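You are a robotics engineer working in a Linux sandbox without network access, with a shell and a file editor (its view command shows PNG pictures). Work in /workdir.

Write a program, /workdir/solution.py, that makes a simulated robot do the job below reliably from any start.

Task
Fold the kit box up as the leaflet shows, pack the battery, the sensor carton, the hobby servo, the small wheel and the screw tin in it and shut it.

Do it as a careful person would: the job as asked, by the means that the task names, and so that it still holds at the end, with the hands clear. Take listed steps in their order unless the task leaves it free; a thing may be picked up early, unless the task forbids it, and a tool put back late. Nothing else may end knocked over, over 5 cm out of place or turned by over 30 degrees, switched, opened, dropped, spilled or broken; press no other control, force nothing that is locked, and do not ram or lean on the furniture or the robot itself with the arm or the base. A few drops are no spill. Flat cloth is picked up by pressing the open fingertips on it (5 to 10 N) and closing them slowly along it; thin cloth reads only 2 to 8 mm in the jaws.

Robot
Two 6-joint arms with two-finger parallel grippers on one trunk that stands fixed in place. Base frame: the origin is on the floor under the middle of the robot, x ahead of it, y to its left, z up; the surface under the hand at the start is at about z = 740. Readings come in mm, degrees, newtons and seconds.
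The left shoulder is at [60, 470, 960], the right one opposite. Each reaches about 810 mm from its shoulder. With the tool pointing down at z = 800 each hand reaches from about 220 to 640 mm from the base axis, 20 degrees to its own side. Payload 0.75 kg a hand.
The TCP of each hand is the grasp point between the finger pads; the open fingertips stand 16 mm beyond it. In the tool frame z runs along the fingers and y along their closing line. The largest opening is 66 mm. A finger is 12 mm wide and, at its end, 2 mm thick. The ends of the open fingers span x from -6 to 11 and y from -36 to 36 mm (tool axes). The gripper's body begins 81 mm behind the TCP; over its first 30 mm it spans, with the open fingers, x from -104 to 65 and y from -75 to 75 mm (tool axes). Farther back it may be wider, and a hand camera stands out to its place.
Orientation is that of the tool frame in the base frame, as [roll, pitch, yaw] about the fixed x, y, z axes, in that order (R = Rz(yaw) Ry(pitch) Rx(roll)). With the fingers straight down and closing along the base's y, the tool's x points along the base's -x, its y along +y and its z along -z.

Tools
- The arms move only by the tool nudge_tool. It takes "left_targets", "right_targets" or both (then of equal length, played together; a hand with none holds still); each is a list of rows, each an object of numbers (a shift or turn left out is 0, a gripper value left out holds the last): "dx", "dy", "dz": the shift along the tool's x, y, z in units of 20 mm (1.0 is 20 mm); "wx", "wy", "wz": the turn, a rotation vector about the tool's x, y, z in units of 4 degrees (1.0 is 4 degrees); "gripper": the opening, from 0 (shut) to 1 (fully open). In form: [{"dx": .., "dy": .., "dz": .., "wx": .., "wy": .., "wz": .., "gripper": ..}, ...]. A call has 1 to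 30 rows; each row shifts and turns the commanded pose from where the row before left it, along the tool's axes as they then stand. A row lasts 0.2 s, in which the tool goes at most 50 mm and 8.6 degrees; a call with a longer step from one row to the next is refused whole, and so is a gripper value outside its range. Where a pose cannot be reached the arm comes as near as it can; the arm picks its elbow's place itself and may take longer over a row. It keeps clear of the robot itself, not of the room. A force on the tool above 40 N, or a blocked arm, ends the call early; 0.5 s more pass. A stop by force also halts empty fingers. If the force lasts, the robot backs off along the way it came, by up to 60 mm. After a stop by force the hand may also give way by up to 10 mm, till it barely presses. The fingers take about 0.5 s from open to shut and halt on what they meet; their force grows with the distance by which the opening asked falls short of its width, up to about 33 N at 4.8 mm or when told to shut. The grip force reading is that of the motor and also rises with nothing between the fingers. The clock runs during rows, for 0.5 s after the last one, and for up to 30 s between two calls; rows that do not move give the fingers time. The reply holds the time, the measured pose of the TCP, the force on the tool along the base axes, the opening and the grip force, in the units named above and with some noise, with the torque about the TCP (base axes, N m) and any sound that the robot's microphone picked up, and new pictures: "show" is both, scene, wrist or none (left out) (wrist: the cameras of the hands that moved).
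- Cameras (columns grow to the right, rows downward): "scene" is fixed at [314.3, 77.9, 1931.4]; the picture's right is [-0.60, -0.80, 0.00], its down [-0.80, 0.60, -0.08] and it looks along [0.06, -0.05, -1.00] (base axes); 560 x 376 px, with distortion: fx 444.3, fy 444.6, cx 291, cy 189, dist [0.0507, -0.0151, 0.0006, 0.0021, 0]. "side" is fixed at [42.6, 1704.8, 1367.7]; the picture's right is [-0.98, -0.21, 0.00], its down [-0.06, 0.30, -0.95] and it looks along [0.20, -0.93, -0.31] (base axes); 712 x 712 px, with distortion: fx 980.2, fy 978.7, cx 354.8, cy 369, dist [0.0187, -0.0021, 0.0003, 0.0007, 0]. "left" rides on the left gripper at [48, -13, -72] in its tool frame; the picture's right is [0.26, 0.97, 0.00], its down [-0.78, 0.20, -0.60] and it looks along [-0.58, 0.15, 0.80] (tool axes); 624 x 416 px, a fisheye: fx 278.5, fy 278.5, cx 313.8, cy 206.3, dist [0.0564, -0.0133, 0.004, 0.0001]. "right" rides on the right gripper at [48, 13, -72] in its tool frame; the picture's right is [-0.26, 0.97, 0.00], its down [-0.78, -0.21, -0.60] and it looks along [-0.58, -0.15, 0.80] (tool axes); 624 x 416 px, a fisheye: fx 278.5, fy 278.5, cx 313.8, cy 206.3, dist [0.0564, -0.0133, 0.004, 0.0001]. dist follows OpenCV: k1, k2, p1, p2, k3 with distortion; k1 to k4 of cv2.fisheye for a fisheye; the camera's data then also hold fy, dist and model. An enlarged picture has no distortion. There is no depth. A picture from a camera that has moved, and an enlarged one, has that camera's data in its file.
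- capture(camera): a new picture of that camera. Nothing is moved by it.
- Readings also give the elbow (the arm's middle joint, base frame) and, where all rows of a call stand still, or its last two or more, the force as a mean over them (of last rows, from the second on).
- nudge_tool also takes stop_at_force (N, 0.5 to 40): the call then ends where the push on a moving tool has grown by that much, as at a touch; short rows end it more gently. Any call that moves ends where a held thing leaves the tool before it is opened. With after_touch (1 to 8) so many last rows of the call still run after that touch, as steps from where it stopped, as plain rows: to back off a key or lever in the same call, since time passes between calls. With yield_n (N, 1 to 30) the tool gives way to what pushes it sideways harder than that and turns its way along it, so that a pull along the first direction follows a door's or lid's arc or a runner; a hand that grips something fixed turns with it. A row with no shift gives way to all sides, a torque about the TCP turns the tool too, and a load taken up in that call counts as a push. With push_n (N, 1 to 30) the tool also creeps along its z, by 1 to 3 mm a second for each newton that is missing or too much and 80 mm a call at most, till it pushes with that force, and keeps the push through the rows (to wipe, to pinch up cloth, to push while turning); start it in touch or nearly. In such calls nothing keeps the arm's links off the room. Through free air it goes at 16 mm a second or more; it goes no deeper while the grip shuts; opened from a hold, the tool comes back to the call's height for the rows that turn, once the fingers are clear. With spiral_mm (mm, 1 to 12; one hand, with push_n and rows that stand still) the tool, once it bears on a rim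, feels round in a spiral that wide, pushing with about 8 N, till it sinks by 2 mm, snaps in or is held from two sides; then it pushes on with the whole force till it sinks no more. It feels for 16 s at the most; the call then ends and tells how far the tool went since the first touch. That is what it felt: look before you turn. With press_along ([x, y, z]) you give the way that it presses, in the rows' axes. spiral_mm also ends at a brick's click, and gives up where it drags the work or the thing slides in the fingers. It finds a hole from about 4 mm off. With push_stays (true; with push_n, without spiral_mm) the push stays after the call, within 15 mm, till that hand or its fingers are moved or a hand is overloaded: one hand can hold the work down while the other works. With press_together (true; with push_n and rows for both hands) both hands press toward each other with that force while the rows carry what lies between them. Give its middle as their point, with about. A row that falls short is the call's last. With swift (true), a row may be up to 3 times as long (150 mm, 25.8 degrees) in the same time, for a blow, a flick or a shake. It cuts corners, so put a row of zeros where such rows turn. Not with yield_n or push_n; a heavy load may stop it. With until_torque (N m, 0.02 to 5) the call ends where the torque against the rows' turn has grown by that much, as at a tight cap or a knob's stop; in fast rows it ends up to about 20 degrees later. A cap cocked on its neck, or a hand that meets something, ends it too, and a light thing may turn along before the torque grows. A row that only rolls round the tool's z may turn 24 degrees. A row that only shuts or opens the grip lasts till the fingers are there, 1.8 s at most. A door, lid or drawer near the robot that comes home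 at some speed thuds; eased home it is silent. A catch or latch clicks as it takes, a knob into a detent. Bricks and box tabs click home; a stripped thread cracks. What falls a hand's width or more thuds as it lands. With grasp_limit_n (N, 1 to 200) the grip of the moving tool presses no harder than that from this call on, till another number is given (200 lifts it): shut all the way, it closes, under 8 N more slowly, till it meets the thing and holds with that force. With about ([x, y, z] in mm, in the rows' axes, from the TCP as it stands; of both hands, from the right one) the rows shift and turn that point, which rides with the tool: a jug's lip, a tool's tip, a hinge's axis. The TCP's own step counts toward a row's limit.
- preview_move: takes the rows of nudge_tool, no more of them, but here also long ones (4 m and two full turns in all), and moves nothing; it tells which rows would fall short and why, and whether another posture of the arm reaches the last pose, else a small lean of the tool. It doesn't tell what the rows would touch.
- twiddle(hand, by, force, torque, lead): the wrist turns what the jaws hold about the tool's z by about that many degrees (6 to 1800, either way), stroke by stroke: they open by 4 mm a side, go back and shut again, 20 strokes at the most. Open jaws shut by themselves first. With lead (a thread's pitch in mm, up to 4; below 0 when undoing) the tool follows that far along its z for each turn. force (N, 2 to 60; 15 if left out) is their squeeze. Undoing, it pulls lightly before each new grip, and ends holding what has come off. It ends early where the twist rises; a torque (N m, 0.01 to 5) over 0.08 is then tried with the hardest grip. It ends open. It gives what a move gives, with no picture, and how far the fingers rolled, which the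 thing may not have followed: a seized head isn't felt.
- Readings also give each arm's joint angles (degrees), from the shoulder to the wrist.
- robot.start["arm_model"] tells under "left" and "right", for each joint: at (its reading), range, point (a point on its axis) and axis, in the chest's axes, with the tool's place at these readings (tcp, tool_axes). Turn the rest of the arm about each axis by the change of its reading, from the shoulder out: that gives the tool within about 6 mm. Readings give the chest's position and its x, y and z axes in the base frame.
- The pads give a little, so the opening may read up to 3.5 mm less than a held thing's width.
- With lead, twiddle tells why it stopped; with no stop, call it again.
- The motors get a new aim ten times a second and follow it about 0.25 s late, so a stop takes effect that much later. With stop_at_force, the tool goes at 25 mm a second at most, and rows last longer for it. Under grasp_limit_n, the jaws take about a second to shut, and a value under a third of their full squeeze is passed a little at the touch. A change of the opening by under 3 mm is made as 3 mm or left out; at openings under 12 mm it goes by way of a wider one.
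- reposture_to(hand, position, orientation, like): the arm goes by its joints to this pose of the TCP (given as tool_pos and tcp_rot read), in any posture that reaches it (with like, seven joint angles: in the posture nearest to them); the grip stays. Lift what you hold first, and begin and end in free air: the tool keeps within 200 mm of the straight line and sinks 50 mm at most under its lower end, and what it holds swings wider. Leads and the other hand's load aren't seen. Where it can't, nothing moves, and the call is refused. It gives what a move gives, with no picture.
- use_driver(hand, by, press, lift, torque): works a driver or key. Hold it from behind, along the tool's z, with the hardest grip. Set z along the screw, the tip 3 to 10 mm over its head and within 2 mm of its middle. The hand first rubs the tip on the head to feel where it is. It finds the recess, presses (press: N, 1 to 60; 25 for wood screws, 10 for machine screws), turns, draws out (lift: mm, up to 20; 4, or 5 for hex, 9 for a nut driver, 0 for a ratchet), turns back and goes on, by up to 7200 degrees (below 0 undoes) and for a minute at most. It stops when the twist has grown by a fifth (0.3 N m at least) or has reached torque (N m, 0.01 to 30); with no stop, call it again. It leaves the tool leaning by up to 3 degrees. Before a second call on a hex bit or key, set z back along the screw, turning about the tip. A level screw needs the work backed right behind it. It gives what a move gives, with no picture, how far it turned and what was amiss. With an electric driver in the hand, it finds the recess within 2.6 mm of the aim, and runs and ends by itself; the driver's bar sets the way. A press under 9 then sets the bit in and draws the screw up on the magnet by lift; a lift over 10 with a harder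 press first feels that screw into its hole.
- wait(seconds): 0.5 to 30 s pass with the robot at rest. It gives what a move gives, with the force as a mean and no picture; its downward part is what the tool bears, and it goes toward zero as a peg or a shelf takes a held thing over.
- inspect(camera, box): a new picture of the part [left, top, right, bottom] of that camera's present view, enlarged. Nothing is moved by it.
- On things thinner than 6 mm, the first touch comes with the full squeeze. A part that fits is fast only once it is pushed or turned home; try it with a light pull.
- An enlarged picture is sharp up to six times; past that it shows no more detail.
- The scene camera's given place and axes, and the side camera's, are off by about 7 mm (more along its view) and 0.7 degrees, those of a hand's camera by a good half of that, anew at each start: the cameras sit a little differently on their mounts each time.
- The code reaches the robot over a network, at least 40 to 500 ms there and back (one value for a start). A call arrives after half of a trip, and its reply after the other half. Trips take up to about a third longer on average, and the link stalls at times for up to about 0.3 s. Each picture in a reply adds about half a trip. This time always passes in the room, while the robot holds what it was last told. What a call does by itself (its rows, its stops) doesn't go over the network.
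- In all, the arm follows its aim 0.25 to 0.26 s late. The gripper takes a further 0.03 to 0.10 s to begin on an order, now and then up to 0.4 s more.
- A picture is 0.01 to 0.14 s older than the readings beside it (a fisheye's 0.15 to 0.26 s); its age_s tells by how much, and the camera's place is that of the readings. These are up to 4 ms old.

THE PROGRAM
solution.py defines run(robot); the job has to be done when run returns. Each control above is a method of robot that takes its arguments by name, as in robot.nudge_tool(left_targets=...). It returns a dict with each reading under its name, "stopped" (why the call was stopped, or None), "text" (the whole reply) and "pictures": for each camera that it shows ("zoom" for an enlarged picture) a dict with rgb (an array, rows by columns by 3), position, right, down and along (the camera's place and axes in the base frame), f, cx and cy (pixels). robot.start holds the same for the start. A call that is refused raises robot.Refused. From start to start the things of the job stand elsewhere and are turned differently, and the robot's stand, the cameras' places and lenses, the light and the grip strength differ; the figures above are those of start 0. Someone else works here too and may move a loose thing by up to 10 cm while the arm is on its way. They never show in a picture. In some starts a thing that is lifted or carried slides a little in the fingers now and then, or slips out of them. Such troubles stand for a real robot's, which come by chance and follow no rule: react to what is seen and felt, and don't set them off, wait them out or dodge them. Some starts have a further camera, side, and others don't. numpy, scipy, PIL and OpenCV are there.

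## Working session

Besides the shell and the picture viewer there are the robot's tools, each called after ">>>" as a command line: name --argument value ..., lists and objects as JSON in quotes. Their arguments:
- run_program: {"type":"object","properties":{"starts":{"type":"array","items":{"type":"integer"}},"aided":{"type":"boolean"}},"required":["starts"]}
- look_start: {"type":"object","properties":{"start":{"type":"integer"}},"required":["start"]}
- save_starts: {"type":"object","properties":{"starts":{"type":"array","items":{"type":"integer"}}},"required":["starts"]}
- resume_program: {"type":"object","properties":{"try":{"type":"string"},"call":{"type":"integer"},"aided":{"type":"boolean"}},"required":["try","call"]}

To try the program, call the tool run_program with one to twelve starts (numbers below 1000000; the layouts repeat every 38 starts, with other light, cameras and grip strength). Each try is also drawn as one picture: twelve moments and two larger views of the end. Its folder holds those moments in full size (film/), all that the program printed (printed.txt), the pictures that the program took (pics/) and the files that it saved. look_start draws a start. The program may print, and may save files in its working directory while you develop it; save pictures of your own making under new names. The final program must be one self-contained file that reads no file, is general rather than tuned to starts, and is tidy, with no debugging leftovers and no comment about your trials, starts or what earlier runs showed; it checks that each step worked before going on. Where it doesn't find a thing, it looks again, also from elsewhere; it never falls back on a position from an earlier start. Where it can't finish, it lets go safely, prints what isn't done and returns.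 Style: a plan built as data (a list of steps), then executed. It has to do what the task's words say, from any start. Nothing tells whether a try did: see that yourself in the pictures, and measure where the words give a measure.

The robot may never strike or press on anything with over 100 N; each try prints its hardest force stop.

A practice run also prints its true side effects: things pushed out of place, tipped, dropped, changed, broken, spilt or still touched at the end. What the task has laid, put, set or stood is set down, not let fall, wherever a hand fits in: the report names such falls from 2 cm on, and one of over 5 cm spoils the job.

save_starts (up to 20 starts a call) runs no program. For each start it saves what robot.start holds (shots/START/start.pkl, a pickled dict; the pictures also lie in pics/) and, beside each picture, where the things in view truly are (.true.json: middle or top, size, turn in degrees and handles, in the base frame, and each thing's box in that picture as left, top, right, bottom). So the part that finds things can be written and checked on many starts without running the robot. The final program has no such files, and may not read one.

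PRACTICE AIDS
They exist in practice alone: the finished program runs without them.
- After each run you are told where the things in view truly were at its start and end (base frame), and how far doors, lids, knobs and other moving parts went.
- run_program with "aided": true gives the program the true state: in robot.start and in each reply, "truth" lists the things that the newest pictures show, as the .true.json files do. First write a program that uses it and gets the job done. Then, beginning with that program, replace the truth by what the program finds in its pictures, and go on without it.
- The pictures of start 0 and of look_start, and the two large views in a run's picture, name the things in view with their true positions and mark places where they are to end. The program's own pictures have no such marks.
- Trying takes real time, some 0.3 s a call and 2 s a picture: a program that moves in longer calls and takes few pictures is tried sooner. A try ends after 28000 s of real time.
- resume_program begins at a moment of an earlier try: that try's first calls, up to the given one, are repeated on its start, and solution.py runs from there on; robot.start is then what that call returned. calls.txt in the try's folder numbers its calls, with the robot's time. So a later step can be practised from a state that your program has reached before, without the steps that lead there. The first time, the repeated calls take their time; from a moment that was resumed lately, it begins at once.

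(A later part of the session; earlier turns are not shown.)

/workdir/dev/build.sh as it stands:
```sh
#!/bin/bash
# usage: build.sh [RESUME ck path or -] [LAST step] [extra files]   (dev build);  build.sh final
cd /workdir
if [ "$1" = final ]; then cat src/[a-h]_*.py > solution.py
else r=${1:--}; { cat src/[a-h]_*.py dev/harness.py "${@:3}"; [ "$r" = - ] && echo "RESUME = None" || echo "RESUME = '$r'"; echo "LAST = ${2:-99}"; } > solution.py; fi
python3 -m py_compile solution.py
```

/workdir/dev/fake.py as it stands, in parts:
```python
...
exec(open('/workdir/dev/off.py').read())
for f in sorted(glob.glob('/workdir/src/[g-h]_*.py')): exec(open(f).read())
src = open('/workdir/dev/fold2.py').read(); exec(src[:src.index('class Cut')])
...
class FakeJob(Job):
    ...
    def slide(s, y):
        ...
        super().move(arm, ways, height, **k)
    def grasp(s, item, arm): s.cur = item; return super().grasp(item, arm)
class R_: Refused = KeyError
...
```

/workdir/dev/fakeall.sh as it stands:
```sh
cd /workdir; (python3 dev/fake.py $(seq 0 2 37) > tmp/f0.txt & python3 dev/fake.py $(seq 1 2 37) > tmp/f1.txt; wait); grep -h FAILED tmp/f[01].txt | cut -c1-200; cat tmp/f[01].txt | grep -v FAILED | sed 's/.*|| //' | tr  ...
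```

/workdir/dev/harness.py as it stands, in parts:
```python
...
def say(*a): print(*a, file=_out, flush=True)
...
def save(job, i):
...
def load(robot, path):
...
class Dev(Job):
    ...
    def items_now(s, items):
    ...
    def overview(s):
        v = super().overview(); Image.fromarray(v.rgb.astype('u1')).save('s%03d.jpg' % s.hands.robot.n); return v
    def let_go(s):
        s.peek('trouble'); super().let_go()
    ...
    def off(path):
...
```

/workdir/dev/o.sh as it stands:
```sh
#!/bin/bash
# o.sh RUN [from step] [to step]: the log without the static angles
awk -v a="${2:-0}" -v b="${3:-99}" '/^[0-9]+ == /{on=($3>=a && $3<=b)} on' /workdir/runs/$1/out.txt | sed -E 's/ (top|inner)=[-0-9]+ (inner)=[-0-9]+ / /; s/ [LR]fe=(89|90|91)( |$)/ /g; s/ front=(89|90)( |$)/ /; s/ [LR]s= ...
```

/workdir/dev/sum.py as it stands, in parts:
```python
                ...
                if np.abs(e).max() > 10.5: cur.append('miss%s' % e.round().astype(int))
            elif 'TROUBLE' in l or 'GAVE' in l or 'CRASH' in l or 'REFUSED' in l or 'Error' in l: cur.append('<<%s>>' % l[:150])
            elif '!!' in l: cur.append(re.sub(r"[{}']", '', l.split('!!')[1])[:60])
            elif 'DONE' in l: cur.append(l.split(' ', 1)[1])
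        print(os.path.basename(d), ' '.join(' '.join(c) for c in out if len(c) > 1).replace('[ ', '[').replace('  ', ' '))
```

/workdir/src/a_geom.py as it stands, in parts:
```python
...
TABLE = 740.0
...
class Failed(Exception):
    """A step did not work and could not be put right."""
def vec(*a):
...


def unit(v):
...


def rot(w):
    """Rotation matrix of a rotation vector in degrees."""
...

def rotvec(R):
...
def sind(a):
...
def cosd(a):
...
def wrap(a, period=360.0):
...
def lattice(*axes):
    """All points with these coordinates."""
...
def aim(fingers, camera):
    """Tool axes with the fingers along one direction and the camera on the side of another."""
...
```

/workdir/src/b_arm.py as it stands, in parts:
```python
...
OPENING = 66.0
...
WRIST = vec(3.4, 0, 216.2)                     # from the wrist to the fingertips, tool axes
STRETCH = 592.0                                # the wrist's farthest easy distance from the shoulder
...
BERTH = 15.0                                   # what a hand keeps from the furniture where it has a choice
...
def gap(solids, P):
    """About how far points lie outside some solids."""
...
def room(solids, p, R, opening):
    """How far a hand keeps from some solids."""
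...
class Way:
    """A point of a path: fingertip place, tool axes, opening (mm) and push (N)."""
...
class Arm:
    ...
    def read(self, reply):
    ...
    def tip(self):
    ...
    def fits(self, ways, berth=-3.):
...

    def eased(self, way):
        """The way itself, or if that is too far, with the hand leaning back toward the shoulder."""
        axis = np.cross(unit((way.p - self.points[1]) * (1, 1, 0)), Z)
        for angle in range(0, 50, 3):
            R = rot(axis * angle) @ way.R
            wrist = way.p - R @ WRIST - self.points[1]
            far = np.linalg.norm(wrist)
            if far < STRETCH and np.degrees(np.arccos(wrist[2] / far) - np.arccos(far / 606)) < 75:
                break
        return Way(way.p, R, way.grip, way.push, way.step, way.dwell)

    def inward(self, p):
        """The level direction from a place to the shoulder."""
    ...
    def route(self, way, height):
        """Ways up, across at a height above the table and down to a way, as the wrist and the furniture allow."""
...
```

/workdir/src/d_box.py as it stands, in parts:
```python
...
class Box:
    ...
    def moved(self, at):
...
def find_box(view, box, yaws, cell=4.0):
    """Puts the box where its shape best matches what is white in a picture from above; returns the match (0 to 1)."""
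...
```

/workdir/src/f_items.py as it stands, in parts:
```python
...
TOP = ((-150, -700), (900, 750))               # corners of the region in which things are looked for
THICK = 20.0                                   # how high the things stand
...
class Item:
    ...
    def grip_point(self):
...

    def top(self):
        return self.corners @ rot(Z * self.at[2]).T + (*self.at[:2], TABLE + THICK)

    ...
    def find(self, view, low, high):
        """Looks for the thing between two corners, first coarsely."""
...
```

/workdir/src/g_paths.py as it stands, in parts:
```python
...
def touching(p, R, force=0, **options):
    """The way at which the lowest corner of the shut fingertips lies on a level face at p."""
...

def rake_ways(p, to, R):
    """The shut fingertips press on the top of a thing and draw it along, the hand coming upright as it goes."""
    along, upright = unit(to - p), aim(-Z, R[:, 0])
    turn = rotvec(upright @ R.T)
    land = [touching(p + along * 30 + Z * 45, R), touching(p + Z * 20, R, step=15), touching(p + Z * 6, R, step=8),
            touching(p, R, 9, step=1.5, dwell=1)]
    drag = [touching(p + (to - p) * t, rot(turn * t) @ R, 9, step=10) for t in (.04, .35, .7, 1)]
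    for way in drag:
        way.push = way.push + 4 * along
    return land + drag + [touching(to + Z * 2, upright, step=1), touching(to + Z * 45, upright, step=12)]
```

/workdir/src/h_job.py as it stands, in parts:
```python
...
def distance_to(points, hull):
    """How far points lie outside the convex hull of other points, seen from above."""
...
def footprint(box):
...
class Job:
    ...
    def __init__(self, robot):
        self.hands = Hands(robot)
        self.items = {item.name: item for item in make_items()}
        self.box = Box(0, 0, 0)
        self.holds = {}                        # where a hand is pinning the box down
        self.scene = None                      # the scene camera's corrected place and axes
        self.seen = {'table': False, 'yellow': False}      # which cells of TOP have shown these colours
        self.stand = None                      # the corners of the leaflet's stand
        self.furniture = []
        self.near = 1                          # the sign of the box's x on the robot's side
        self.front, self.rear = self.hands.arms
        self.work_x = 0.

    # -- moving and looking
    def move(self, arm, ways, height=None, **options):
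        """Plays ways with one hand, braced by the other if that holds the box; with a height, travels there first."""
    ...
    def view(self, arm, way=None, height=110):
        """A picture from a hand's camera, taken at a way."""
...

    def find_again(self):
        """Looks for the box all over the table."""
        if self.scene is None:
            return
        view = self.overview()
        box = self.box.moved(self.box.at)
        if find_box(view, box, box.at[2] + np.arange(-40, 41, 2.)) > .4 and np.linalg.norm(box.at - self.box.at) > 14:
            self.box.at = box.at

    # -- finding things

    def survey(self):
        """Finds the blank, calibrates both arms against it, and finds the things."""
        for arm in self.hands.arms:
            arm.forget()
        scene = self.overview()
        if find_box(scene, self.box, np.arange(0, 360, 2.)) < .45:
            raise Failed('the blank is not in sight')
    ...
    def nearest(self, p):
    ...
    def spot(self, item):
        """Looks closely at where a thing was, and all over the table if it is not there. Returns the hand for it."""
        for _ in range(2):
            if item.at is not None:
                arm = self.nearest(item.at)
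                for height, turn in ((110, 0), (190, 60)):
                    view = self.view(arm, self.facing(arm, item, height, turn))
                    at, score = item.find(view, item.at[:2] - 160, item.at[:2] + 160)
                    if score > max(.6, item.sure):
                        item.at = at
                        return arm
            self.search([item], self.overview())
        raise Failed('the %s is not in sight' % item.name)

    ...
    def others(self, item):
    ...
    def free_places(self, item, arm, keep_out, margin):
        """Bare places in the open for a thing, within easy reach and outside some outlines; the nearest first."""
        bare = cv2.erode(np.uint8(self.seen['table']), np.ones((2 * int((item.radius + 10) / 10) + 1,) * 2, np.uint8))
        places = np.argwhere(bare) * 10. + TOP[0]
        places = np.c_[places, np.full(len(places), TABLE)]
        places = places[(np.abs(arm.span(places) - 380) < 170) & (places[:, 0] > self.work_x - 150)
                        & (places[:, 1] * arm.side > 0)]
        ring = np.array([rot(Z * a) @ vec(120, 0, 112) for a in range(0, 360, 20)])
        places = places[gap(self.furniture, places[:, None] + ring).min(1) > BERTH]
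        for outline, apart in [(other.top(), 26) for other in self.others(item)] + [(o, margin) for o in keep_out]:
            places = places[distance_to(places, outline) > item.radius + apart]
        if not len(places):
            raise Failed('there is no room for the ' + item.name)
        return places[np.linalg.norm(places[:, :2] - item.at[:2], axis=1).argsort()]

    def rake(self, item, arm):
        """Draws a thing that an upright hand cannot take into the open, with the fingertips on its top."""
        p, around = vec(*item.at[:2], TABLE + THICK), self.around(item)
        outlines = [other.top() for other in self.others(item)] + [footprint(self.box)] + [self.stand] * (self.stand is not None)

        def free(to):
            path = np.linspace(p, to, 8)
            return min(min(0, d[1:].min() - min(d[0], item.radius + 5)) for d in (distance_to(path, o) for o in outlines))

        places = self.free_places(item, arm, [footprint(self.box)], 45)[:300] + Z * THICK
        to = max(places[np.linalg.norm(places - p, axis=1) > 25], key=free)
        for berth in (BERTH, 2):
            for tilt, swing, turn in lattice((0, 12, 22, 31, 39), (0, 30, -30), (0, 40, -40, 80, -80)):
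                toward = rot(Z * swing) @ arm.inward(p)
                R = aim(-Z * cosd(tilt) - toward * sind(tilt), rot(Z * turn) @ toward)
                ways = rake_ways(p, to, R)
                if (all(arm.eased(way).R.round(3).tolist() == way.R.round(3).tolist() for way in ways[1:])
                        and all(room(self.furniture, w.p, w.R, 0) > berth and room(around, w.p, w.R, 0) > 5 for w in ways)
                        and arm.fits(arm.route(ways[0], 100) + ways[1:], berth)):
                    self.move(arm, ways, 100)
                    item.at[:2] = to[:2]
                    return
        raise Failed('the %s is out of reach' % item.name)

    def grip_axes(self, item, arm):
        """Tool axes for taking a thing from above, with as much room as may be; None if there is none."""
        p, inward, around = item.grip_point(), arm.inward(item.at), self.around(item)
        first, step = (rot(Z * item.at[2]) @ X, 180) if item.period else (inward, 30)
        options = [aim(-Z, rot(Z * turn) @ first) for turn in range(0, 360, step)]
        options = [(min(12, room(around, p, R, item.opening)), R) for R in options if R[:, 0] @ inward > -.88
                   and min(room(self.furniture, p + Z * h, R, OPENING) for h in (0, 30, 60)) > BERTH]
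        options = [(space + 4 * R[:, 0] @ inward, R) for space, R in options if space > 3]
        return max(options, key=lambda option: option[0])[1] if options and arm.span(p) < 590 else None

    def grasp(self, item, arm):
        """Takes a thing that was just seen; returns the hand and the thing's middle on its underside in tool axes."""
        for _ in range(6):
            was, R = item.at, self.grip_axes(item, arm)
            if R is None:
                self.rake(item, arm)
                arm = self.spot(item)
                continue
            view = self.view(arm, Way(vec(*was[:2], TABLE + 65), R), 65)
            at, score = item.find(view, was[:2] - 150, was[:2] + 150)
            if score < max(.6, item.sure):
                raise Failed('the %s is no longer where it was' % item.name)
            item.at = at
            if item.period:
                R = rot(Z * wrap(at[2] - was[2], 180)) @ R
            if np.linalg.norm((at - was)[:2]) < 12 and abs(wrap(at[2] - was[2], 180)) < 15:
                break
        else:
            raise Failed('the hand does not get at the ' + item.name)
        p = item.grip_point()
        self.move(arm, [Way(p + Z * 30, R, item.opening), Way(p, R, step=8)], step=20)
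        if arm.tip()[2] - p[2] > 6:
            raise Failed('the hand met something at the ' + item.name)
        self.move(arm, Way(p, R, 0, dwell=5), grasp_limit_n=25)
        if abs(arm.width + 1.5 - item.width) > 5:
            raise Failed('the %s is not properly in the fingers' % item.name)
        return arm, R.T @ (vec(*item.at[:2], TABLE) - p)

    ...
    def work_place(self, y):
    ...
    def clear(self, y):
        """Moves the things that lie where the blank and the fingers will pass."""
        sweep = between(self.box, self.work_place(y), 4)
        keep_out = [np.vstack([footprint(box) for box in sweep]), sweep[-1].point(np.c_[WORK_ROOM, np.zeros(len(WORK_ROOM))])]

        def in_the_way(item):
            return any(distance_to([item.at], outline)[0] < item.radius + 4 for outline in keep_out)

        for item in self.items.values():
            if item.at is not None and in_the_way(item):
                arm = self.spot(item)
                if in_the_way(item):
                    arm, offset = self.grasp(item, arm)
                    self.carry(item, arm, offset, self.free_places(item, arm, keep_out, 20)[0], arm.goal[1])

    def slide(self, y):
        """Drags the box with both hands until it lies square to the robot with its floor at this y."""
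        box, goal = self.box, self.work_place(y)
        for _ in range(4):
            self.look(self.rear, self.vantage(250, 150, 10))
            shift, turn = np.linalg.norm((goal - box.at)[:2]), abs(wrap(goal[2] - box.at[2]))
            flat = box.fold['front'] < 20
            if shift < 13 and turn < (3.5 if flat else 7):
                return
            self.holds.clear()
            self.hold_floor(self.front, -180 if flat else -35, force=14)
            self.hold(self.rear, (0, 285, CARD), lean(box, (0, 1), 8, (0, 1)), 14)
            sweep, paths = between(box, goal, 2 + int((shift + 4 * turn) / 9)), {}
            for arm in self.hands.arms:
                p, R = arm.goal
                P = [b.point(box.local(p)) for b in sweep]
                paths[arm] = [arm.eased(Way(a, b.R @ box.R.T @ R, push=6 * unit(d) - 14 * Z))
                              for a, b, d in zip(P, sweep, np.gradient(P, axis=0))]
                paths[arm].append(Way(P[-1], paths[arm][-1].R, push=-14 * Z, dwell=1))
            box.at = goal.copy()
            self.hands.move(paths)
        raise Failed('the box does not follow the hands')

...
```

```bash
cd /workdir && dev/o.sh 070_start18 2 2; dev/o.sh 070_start33 1 1; cat > tmp/lg.py <<'E'
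import json,sys
run,a,b=sys.argv[1],int(sys.argv[2]),int(sys.argv[3]); names=sys.argv[4:]
for l in open('/workdir/runs/%s/log.jsonl'%run):
    d=json.loads(l)
    if a<=d['n']<=b:
        T={t['name']:t for t in d.get('truth',[])}
        print(d['n'],d['call'],d.get('clock'),*[(d.get(h+'_tool_pos'),d.get(h+'_tcp_rot'),d.get(h+'_force'),d.get(h+'_gripper_width')) for h in (['left','right'] if 'both' in names else ['right'] if 'right' in names else ['left'])],d.get('stopped') or '',d.get('heard') or '',*[(k,T[k].get('centre'),T[k].get('yaw')) for k in T if any(k.endswith(n) for n in names)])
E
python3 tmp/lg.py 070_start18 17 21 carton;  python3 tmp/lg.py 070_start33 12 16 battery; python3 tmp/lg.py 070_start29 19 24 servo; grep -n "" runs/070_start18/calls.txt | sed -n 17,21p | cut -c1-300
```

```text
17 == 2 rake t=61
18 item sensor carton [443. 332. 75.] 0.85 true [447.0, 329.0, 750.0] 76.0
 need False
25 item sensor carton [370. 290. 65.5] 0.86 true [373.0, 285.0, 750.0] 65.0
26 item sensor carton [371. 287. 65.5] 0.86 true [373.0, 285.0, 750.0] 65.0
 RAKE sensor carton asked [67. -42.] went [-72. -45.] true [-74. -44. 0.]
12 == 1 rake t=34
13 item battery [529. 243. 104.] 0.83 true [520.0, 248.0, 749.0] 104.0
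 need False
16 item battery [430. 262. 109.] 0.83 true [421.0, 265.0, 749.0] 109.0
 RAKE battery asked [-69. 27.] went [-99. 19.] true [-99. 17. 0.]
17 nudge_tool 60.6 ([496.9, 418.3, 869.2], [-176.5, 0.8, 176.8], [-2.2, 1.0, 0.5], 65.9)   ('sensor carton', [447.0, 329.0, 750.0], 76.0)
18 nudge_tool 62.5 ([447.9, 327.1, 868.6], [-176.8, 0.7, 164.1], [3.0, -1.0, -0.3], 65.9)   ('sensor carton', [447.0, 329.0, 750.0], 76.0)
19 nudge_tool 69.3 ([517.3, 283.7, 823.4], [-176.6, 0.5, 164.0], [0.7, 0.3, -1.4], 0.0)  
20 nudge_tool 70.8 ([514.6, 285.7, 867.0], [-176.5, 0.7, 161.0], [4.0, -1.5, -0.3], 65.7)   ('sensor carton', [373.0, 285.0, 750.0], 65.0)
21 nudge_tool 74.0 ([513.5, 287.0, 949.3], [-177.3, -3.0, -139.9], [1.0, 0.2, -1.9], 65.7)   ('sensor carton', [373.0, 285.0, 750.0], 65.0)
12 nudge_tool 34.5 ([295.8, 385.5, 1004.6], [178.0, -1.9, 175.7], [1.9, -0.4, 1.1], 66.1)   ('battery', [520.0, 248.0, 749.0], 104.0)
13 nudge_tool 40.7 ([524.5, 247.7, 866.9], [179.0, -2.4, 149.8], [-4.1, 2.5, -0.3], 66.1)   ('battery', [520.0, 248.0, 749.0], 104.0)
14 nudge_tool 47.8 ([450.8, 278.4, 775.9], [177.5, -2.1, -170.4], [0.3, -0.1, -2.7], 0.0)  
15 nudge_tool 49.2 ([454.9, 276.9, 820.4], [177.9, -1.3, -170.5], [0.1, 0.4, -2.2], 0.0)  
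16 nudge_tool 51.8 ([456.1, 275.5, 866.3], [178.9, -2.5, 148.8], [-0.9, 0.6, 0.4], 66.1)   ('battery', [421.0, 265.0, 749.0], 109.0)
19 nudge_tool 64.8 ([549.5, 460.5, 869.8], [-178.8, -0.8, 177.8], [-2.8, 0.5, 0.2], 65.9)   ('hobby servo', [730.0, 236.0, 750.0], -24.0)
20 nudge_tool 67.0 ([561.1, 297.9, 868.8], [-178.3, -0.7, 159.9], [-4.1, 0.9, 0.1], 65.9)   ('hobby servo', [730.0, 236.0, 750.0], -24.0)
21 nudge_tool 74.4 ([585.4, 292.1, 759.7], [-179.6, 22.0, 161.1], [3.3, -0.9, -1.5], 0.0)  
22 nudge_tool 81.0 ([378.2, 351.4, 811.2], [-179.1, -1.1, 161.3], [-0.5, -0.1, -2.1], 0.0)  
23 nudge_tool 81.9 ([378.4, 351.1, 821.8], [-179.1, -1.1, 161.3], [1.0, -0.2, -2.9], 0.0)  
24 nudge_tool 83.4 ([379.3, 350.8, 867.6], [-178.8, -0.6, 159.3], [-0.1, 0.1, -2.6], 65.9)   ('hobby servo', [730.0, 236.0, 750.0], -24.0)
17:17 60.6 s nudge_tool
18:18 62.5 s nudge_tool
19:19 69.3 s nudge_tool
20:20 70.8 s nudge_tool
21:21 74.0 s nudge_tool
```

```bash
cd /workdir && cat > tmp/map.py <<'E'
exec(open('/workdir/dev/off.py').read())
from PIL import Image, ImageDraw
tiles=[]
for f in sys.argv[1:]:
    n,i,T,d=pickle.load(open('/workdir/runs/'+f,'rb'))
    S=d['seen']; im=np.zeros(S['table'].shape+(3,),'u1'); im[S['table']]=(60,90,200); im[S['yellow']&~S['table']]=(220,200,0)
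    g=np.stack(np.broadcast_arrays(np.arange(*[t[0] for t in TOP],10.)[:,None],np.arange(*[t[1] for t in TOP],10.)[None],TABLE+1),-1)
    im[gap(d['furniture'],g)<0,0]=255
    tiles.append(np.kron(im[::-1,::-1],np.ones((4,4,1),'u1'))); print(d['work_x'])
Image.fromarray(np.hstack(tiles)).save('/workdir/tmp/a.png')
E
python3 tmp/map.py 070_start18/ck_12.pkl 070_start29/ck_12.pkl 070_start33/ck_12.pkl
```

```text
388.0
388.0
388.0
```

View /workdir/tmp/a.png

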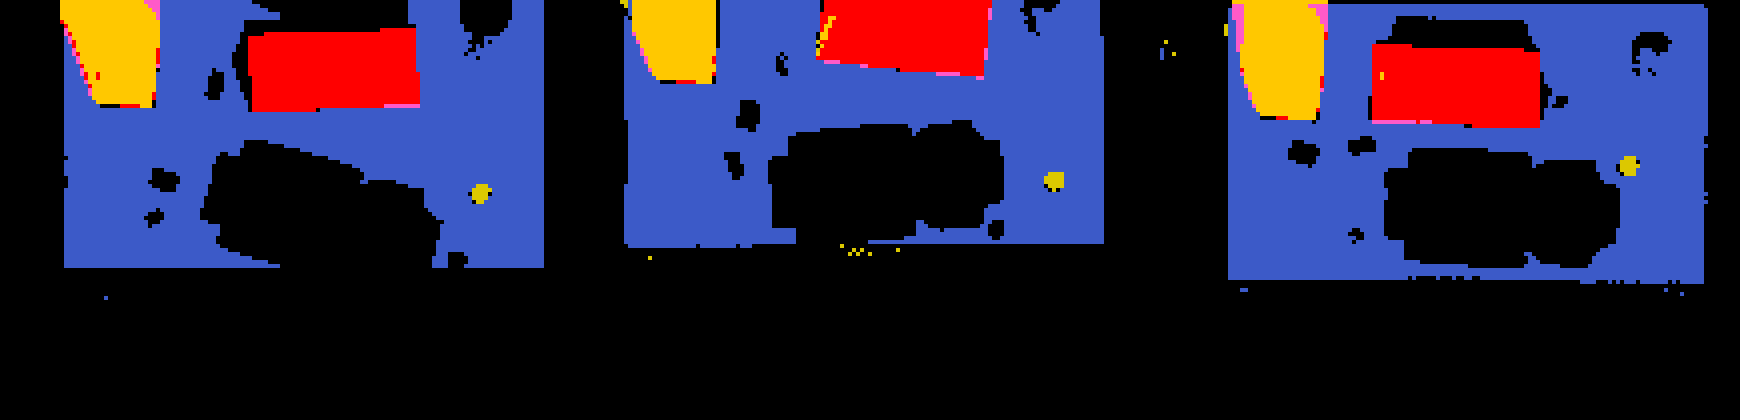

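```bash
cd /workdir && cat > dev/ed.py <<'E'
def sub(f,a,b,n=1):
    s=open(f).read(); assert s.count(a)>=1,(f,a); open(f,'w').write(s.replace(a,b) if n==0 else s.replace(a,b,n))
def cut(f,a,b,new):
    s=open(f).read(); i=s.index(a); j=s.index(b,i) if b else len(s); open(f,'w').write(s[:i]+new+s[j:])
A,B,C,D,E,F,G,H=['/workdir/src/'+n+'.py' for n in 'a_geom b_arm c_cam d_box e_track f_items g_paths h_job'.split()]
E
python3 - <<'E'
exec(open('/workdir/dev/ed.py').read())
cut(G,'def rake_ways',None,'''def rake_ways(p, to, R):
    """The shut fingertips press on the top of a thing; and draw it along, the hand coming upright as it goes."""
    along, upright = unit(to - p), aim(-Z, R[:, 0])
    turn = rotvec(upright @ R.T)
    land = [touching(p + along * 20 + Z * 45, R), touching(p + Z * 20, R, step=10), touching(p + Z * 6, R, step=6),
            touching(p, R, 9, step=1.5, dwell=1)]
    drag = [touching(p + (to - p) * t, rot(turn * t) @ R, 9, step=10) for t in (.04, .35, .7, 1)]
    for way in drag:
        way.push = way.push + 4 * along
    return land, drag + [touching(to + Z * 2, upright, step=1), touching(to + Z * 45, upright, step=12)]
''')
sub(B,'''    def eased(self, way):
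        """The way itself, or if that is too far, with the hand leaning back toward the shoulder."""
        axis = np.cross(unit((way.p - self.points[1]) * (1, 1, 0)), Z)
        for angle in range(0, 50, 3):
            R = rot(axis * angle) @ way.R
            wrist = way.p - R @ WRIST - self.points[1]
            far = np.linalg.norm(wrist)
            if far < STRETCH and np.degrees(np.arccos(wrist[2] / far) - np.arccos(far / 606)) < 75:
                break
''','''    def easy(self, p, R):
        """Whether a pose is well within reach."""
        wrist = p - R @ WRIST - self.points[1]
        far = np.linalg.norm(wrist)
        return far < STRETCH and np.degrees(np.arccos(wrist[2] / far) - np.arccos(far / 606)) < 75

    def eased(self, way):
        """The way itself, or if that is too far, with the hand leaning back toward the shoulder."""
        for angle in range(0, 50, 3):
            R = rot(np.cross(Z, self.inward(way.p)) * angle) @ way.R
            if self.easy(way.p, R):
                break
''')
cut(H,'    def rake(self','    def grip_axes','''    def stays(self, item, arm, way):
        """Looks at a thing from close above it; returns whether it lies about as it was last seen."""
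        was = item.at
        at, score = item.find(self.view(arm, way, 65), was[:2] - 150, was[:2] + 150)
        if score < max(.6, item.sure):
            raise Failed('the %s is no longer where it was' % item.name)
        item.at = at
        return np.linalg.norm((at - was)[:2]) < 14 and abs(wrap(at[2] - was[2], 180)) < 15

    def plan_rake(self, item, arm):
        """Where a thing can be drawn to, and tool axes with which the hand gets at its top."""
        p, around = item.top_point(), self.around(item)
        outlines = [other.top() for other in self.others(item)] + [footprint(self.box)]
        outlines += [] if self.stand is None else [self.stand]

        def freedom(to):
            gaps = [distance_to(np.linspace(p, to, 8), outline) for outline in outlines]
            return min(min(0, d[1:].min() - min(d[0], item.radius + 5)) * 8 for d in gaps) - np.linalg.norm(to - p)

        places = self.free_places(item, arm, [footprint(self.box)], 45)[:300] + Z * THICK
        to = max(places[np.linalg.norm(places - p, axis=1) > 25], key=freedom)
        for berth in (BERTH, 2):
            for tilt, swing, turn in lattice((0, 12, 22, 31, 39), (0, 30, -30), (0, 40, -40, 80, -80)):
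                toward = rot(Z * swing) @ arm.inward(p)
                R = aim(-Z * cosd(tilt) - toward * sind(tilt), rot(Z * turn) @ toward)
                first, *ways = sum(rake_ways(p, to, R), [])
                if (all(arm.easy(way.p, way.R) and room(around, way.p, way.R, 0) > 5 for way in [first] + ways)
                        and room(self.furniture, first.p, R, OPENING) > berth
                        and arm.fits(arm.route(first, 100) + ways, berth)):
                    return to, R
        raise Failed('the %s is out of reach' % item.name)

    def rake(self, item, arm):
        """Draws a thing that an upright hand cannot take into the open, with the fingertips on its top."""
        to, R = self.plan_rake(item, arm)
        if self.stays(item, arm, rake_ways(item.top_point(), to, R)[0][0]):
            land, drag = rake_ways(item.top_point(), to, R)
            self.move(arm, land)
            if abs(arm.tip()[2] - land[-1].p[2]) > 8:
                raise Failed('the fingertips did not land on the ' + item.name)
            self.move(arm, drag)
            item.at[:2] = to[:2]
            self.spot(item)

''')
cut(H,'    def grasp(self','        p = item.grip_point()\n        self.move','''    def grasp(self, item):
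        """Takes a thing that was just seen; returns the hand and the thing's middle on its underside in tool axes."""
        for _ in range(7):
            arm, yaw = self.nearest(item.at), item.at[2]
            R = self.grip_axes(item, arm)
            if R is None:
                self.rake(item, arm)
            elif self.stays(item, arm, Way(vec(*item.at[:2], TABLE + 65), R)):
                break
        else:
            raise Failed('the hand does not get at the ' + item.name)
        R = rot(Z * wrap(item.at[2] - yaw, 180)) @ R
''')
sub(H,'''                arm = self.spot(item)
                if in_the_way(item):
                    arm, offset = self.grasp(item, arm)''','''                self.spot(item)
                if in_the_way(item):
                    arm, offset = self.grasp(item)''')
sub(H,'''        arm = self.spot(item)
        if np.all(np.abs''','''        self.spot(item)
        if np.all(np.abs''')
sub(H,'self.grasp(item, arm)','self.grasp(item)',0)
sub(H,'''                        item.at = at
                        return arm
''','''                        item.at = at
                        return
''')
sub(H,' if it is not there. Returns the hand for it."""',' if it is not there."""')
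sub(F,'''    def top(self):
''','''    def top_point(self):
        return vec(*self.grip_point()[:2], TABLE + THICK)

    def top(self):
''')
sub('dev/fake.py',"def grasp(s, item, arm): s.cur = item; return super().grasp(item, arm)","def grasp(s, item): s.cur = item; return super().grasp(item)")
E
grep -n "self.spot\|self.grasp" src/h_job.py; python3 dev/fake.py 1 29 33 25 18
```

```text
318:            self.spot(item)
405:                self.spot(item)
407:                    arm, offset = self.grasp(item)
589:            self.spot(item)
593:        self.spot(item)
596:        arm, offset = self.grasp(item)
1 726s x 372 edge 210; RAKE; carton [578 318]->[500 320]; [500 320] || fold up the far side: gap 13; fold in the near front ear: left q5 11; fold down the inner wall: gap 10; fold up the far wing: gap 14
29 751s x 388 edge 290; tin [ 313 -299]->[ 320 -380]; RAKE; servo [730 236]->[580 290]; [580 290] || fold up the far side: gap 13; fold down the inner wall: gap 10; fold up the far wing: gap 14
33 783s x 385 edge 190; battery [520 248]->[400 340]; servo [299 259]->[280 310]; RAKE; carton [500 388]->[450 360]; [450 360]; RAKE; tin [ 626 -257]->[ 580 -320]; [ 580 -320] || fold up the far side: gap 13; fold down the inner wall: gap 10; fold up the far wing: gap 14
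25 769s x 375 edge 180; wheel [ 281 -290]->[ 240 -340]; tin [ 373 -337]->[ 370 -380]; RAKE; servo [481 387]->[480 390]; [480 360]; RAKE; servo [480 360]->[480 360]; [470 340] || fold up the far side: gap 13; fold in the near front ear: left q5 11; fold down the inner wall: gap 10; fold up the far wing: gap 14
18 726s x 388 edge 230; RAKE; battery [686 201]->[560 250]; [560 250] || fold up the far side: gap 13; fold down the inner wall: gap 10; fold up the far wing: gap 14
```

```bash
cd /workdir && python3 - <<'E'
exec(open('/workdir/dev/ed.py').read())
sub(H,'''for a in range(0, 360, 20)])
        places = places[gap(self.furniture, places[:, None] + ring).min(1) > BERTH]''','''for a in range(0, 360, 8)])
        places = places[gap(self.furniture, places[:, None] + ring).min(1) > BERTH + 8]''')
cut(H,'    def find_again','    # -- finding things','''    def find_again(self):
        """Looks for the box all over the table, and brings it back if it has left the place where it is folded."""
        if self.scene is None:
            return
        view = self.overview()
        box = self.box.moved(self.box.at)
        if find_box(view, box, box.at[2] + np.arange(-40, 41, 2.)) > .4 and np.linalg.norm(box.at - self.box.at) > 14:
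            self.box.at = box.at
        if self.work_y is not None and self.box.fold['back'] < 20:
            self.slide(self.work_y)

''')
sub(H,"        self.work_x = 0.\n","        self.work_x, self.work_y = 0., None\n")
sub(H,'''        box, goal = self.box, self.work_place(y)
''','''        box, goal, self.work_y = self.box, self.work_place(y), y
''')
sub('dev/harness.py','''    def let_go(s):''','''    def find_again(s):
        super().find_again(); say(s.hands.robot.n, '  found again', s.box.at)
    def rake(s, item, arm):
        a = item.at.copy(); super().rake(item, arm); say(s.hands.robot.n, '  RAKE', item.name, a, item.at)
    def stays(s, item, arm, way):
        r = super().stays(item, arm, way); s.items_now([item]); return r
    def let_go(s):''')
sub('dev/sum.py',"            elif 'DONE' in l","            elif 'RAKE' in l: cur.append('rake')\n            elif 'DONE' in l")
sub('dev/sum.py',"cur.append('<<%s>>' % l[:150])","cur.append('<<%s>>' % re.sub(r' \\(the readings.*| \\[.[a-z].*', '', l.replace('TROUBLE ', ''))[:110])")
sub('dev/sum.py',"[:60])","[:60].replace('heard: click, click', 'cc'))")
E
python3 dev/fake.py 25; dev/build.sh - 99
```

```text
25 760s x 375 edge 180; wheel [ 281 -290]->[ 240 -340]; tin [ 373 -337]->[ 370 -380]; RAKE; servo [481 387]->[470 380]; [460 390] || fold up the far side: gap 13; fold in the near front ear: left q5 11; fold down the inner wall: gap 10; fold up the far wing: gap 14
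[3, 34, 19, 65, 51, 20, 17, 1, 36, 31, 32, 17, 15, 55, 52, 52, 19, 33, 24, 32, 23, 24, 94]
```

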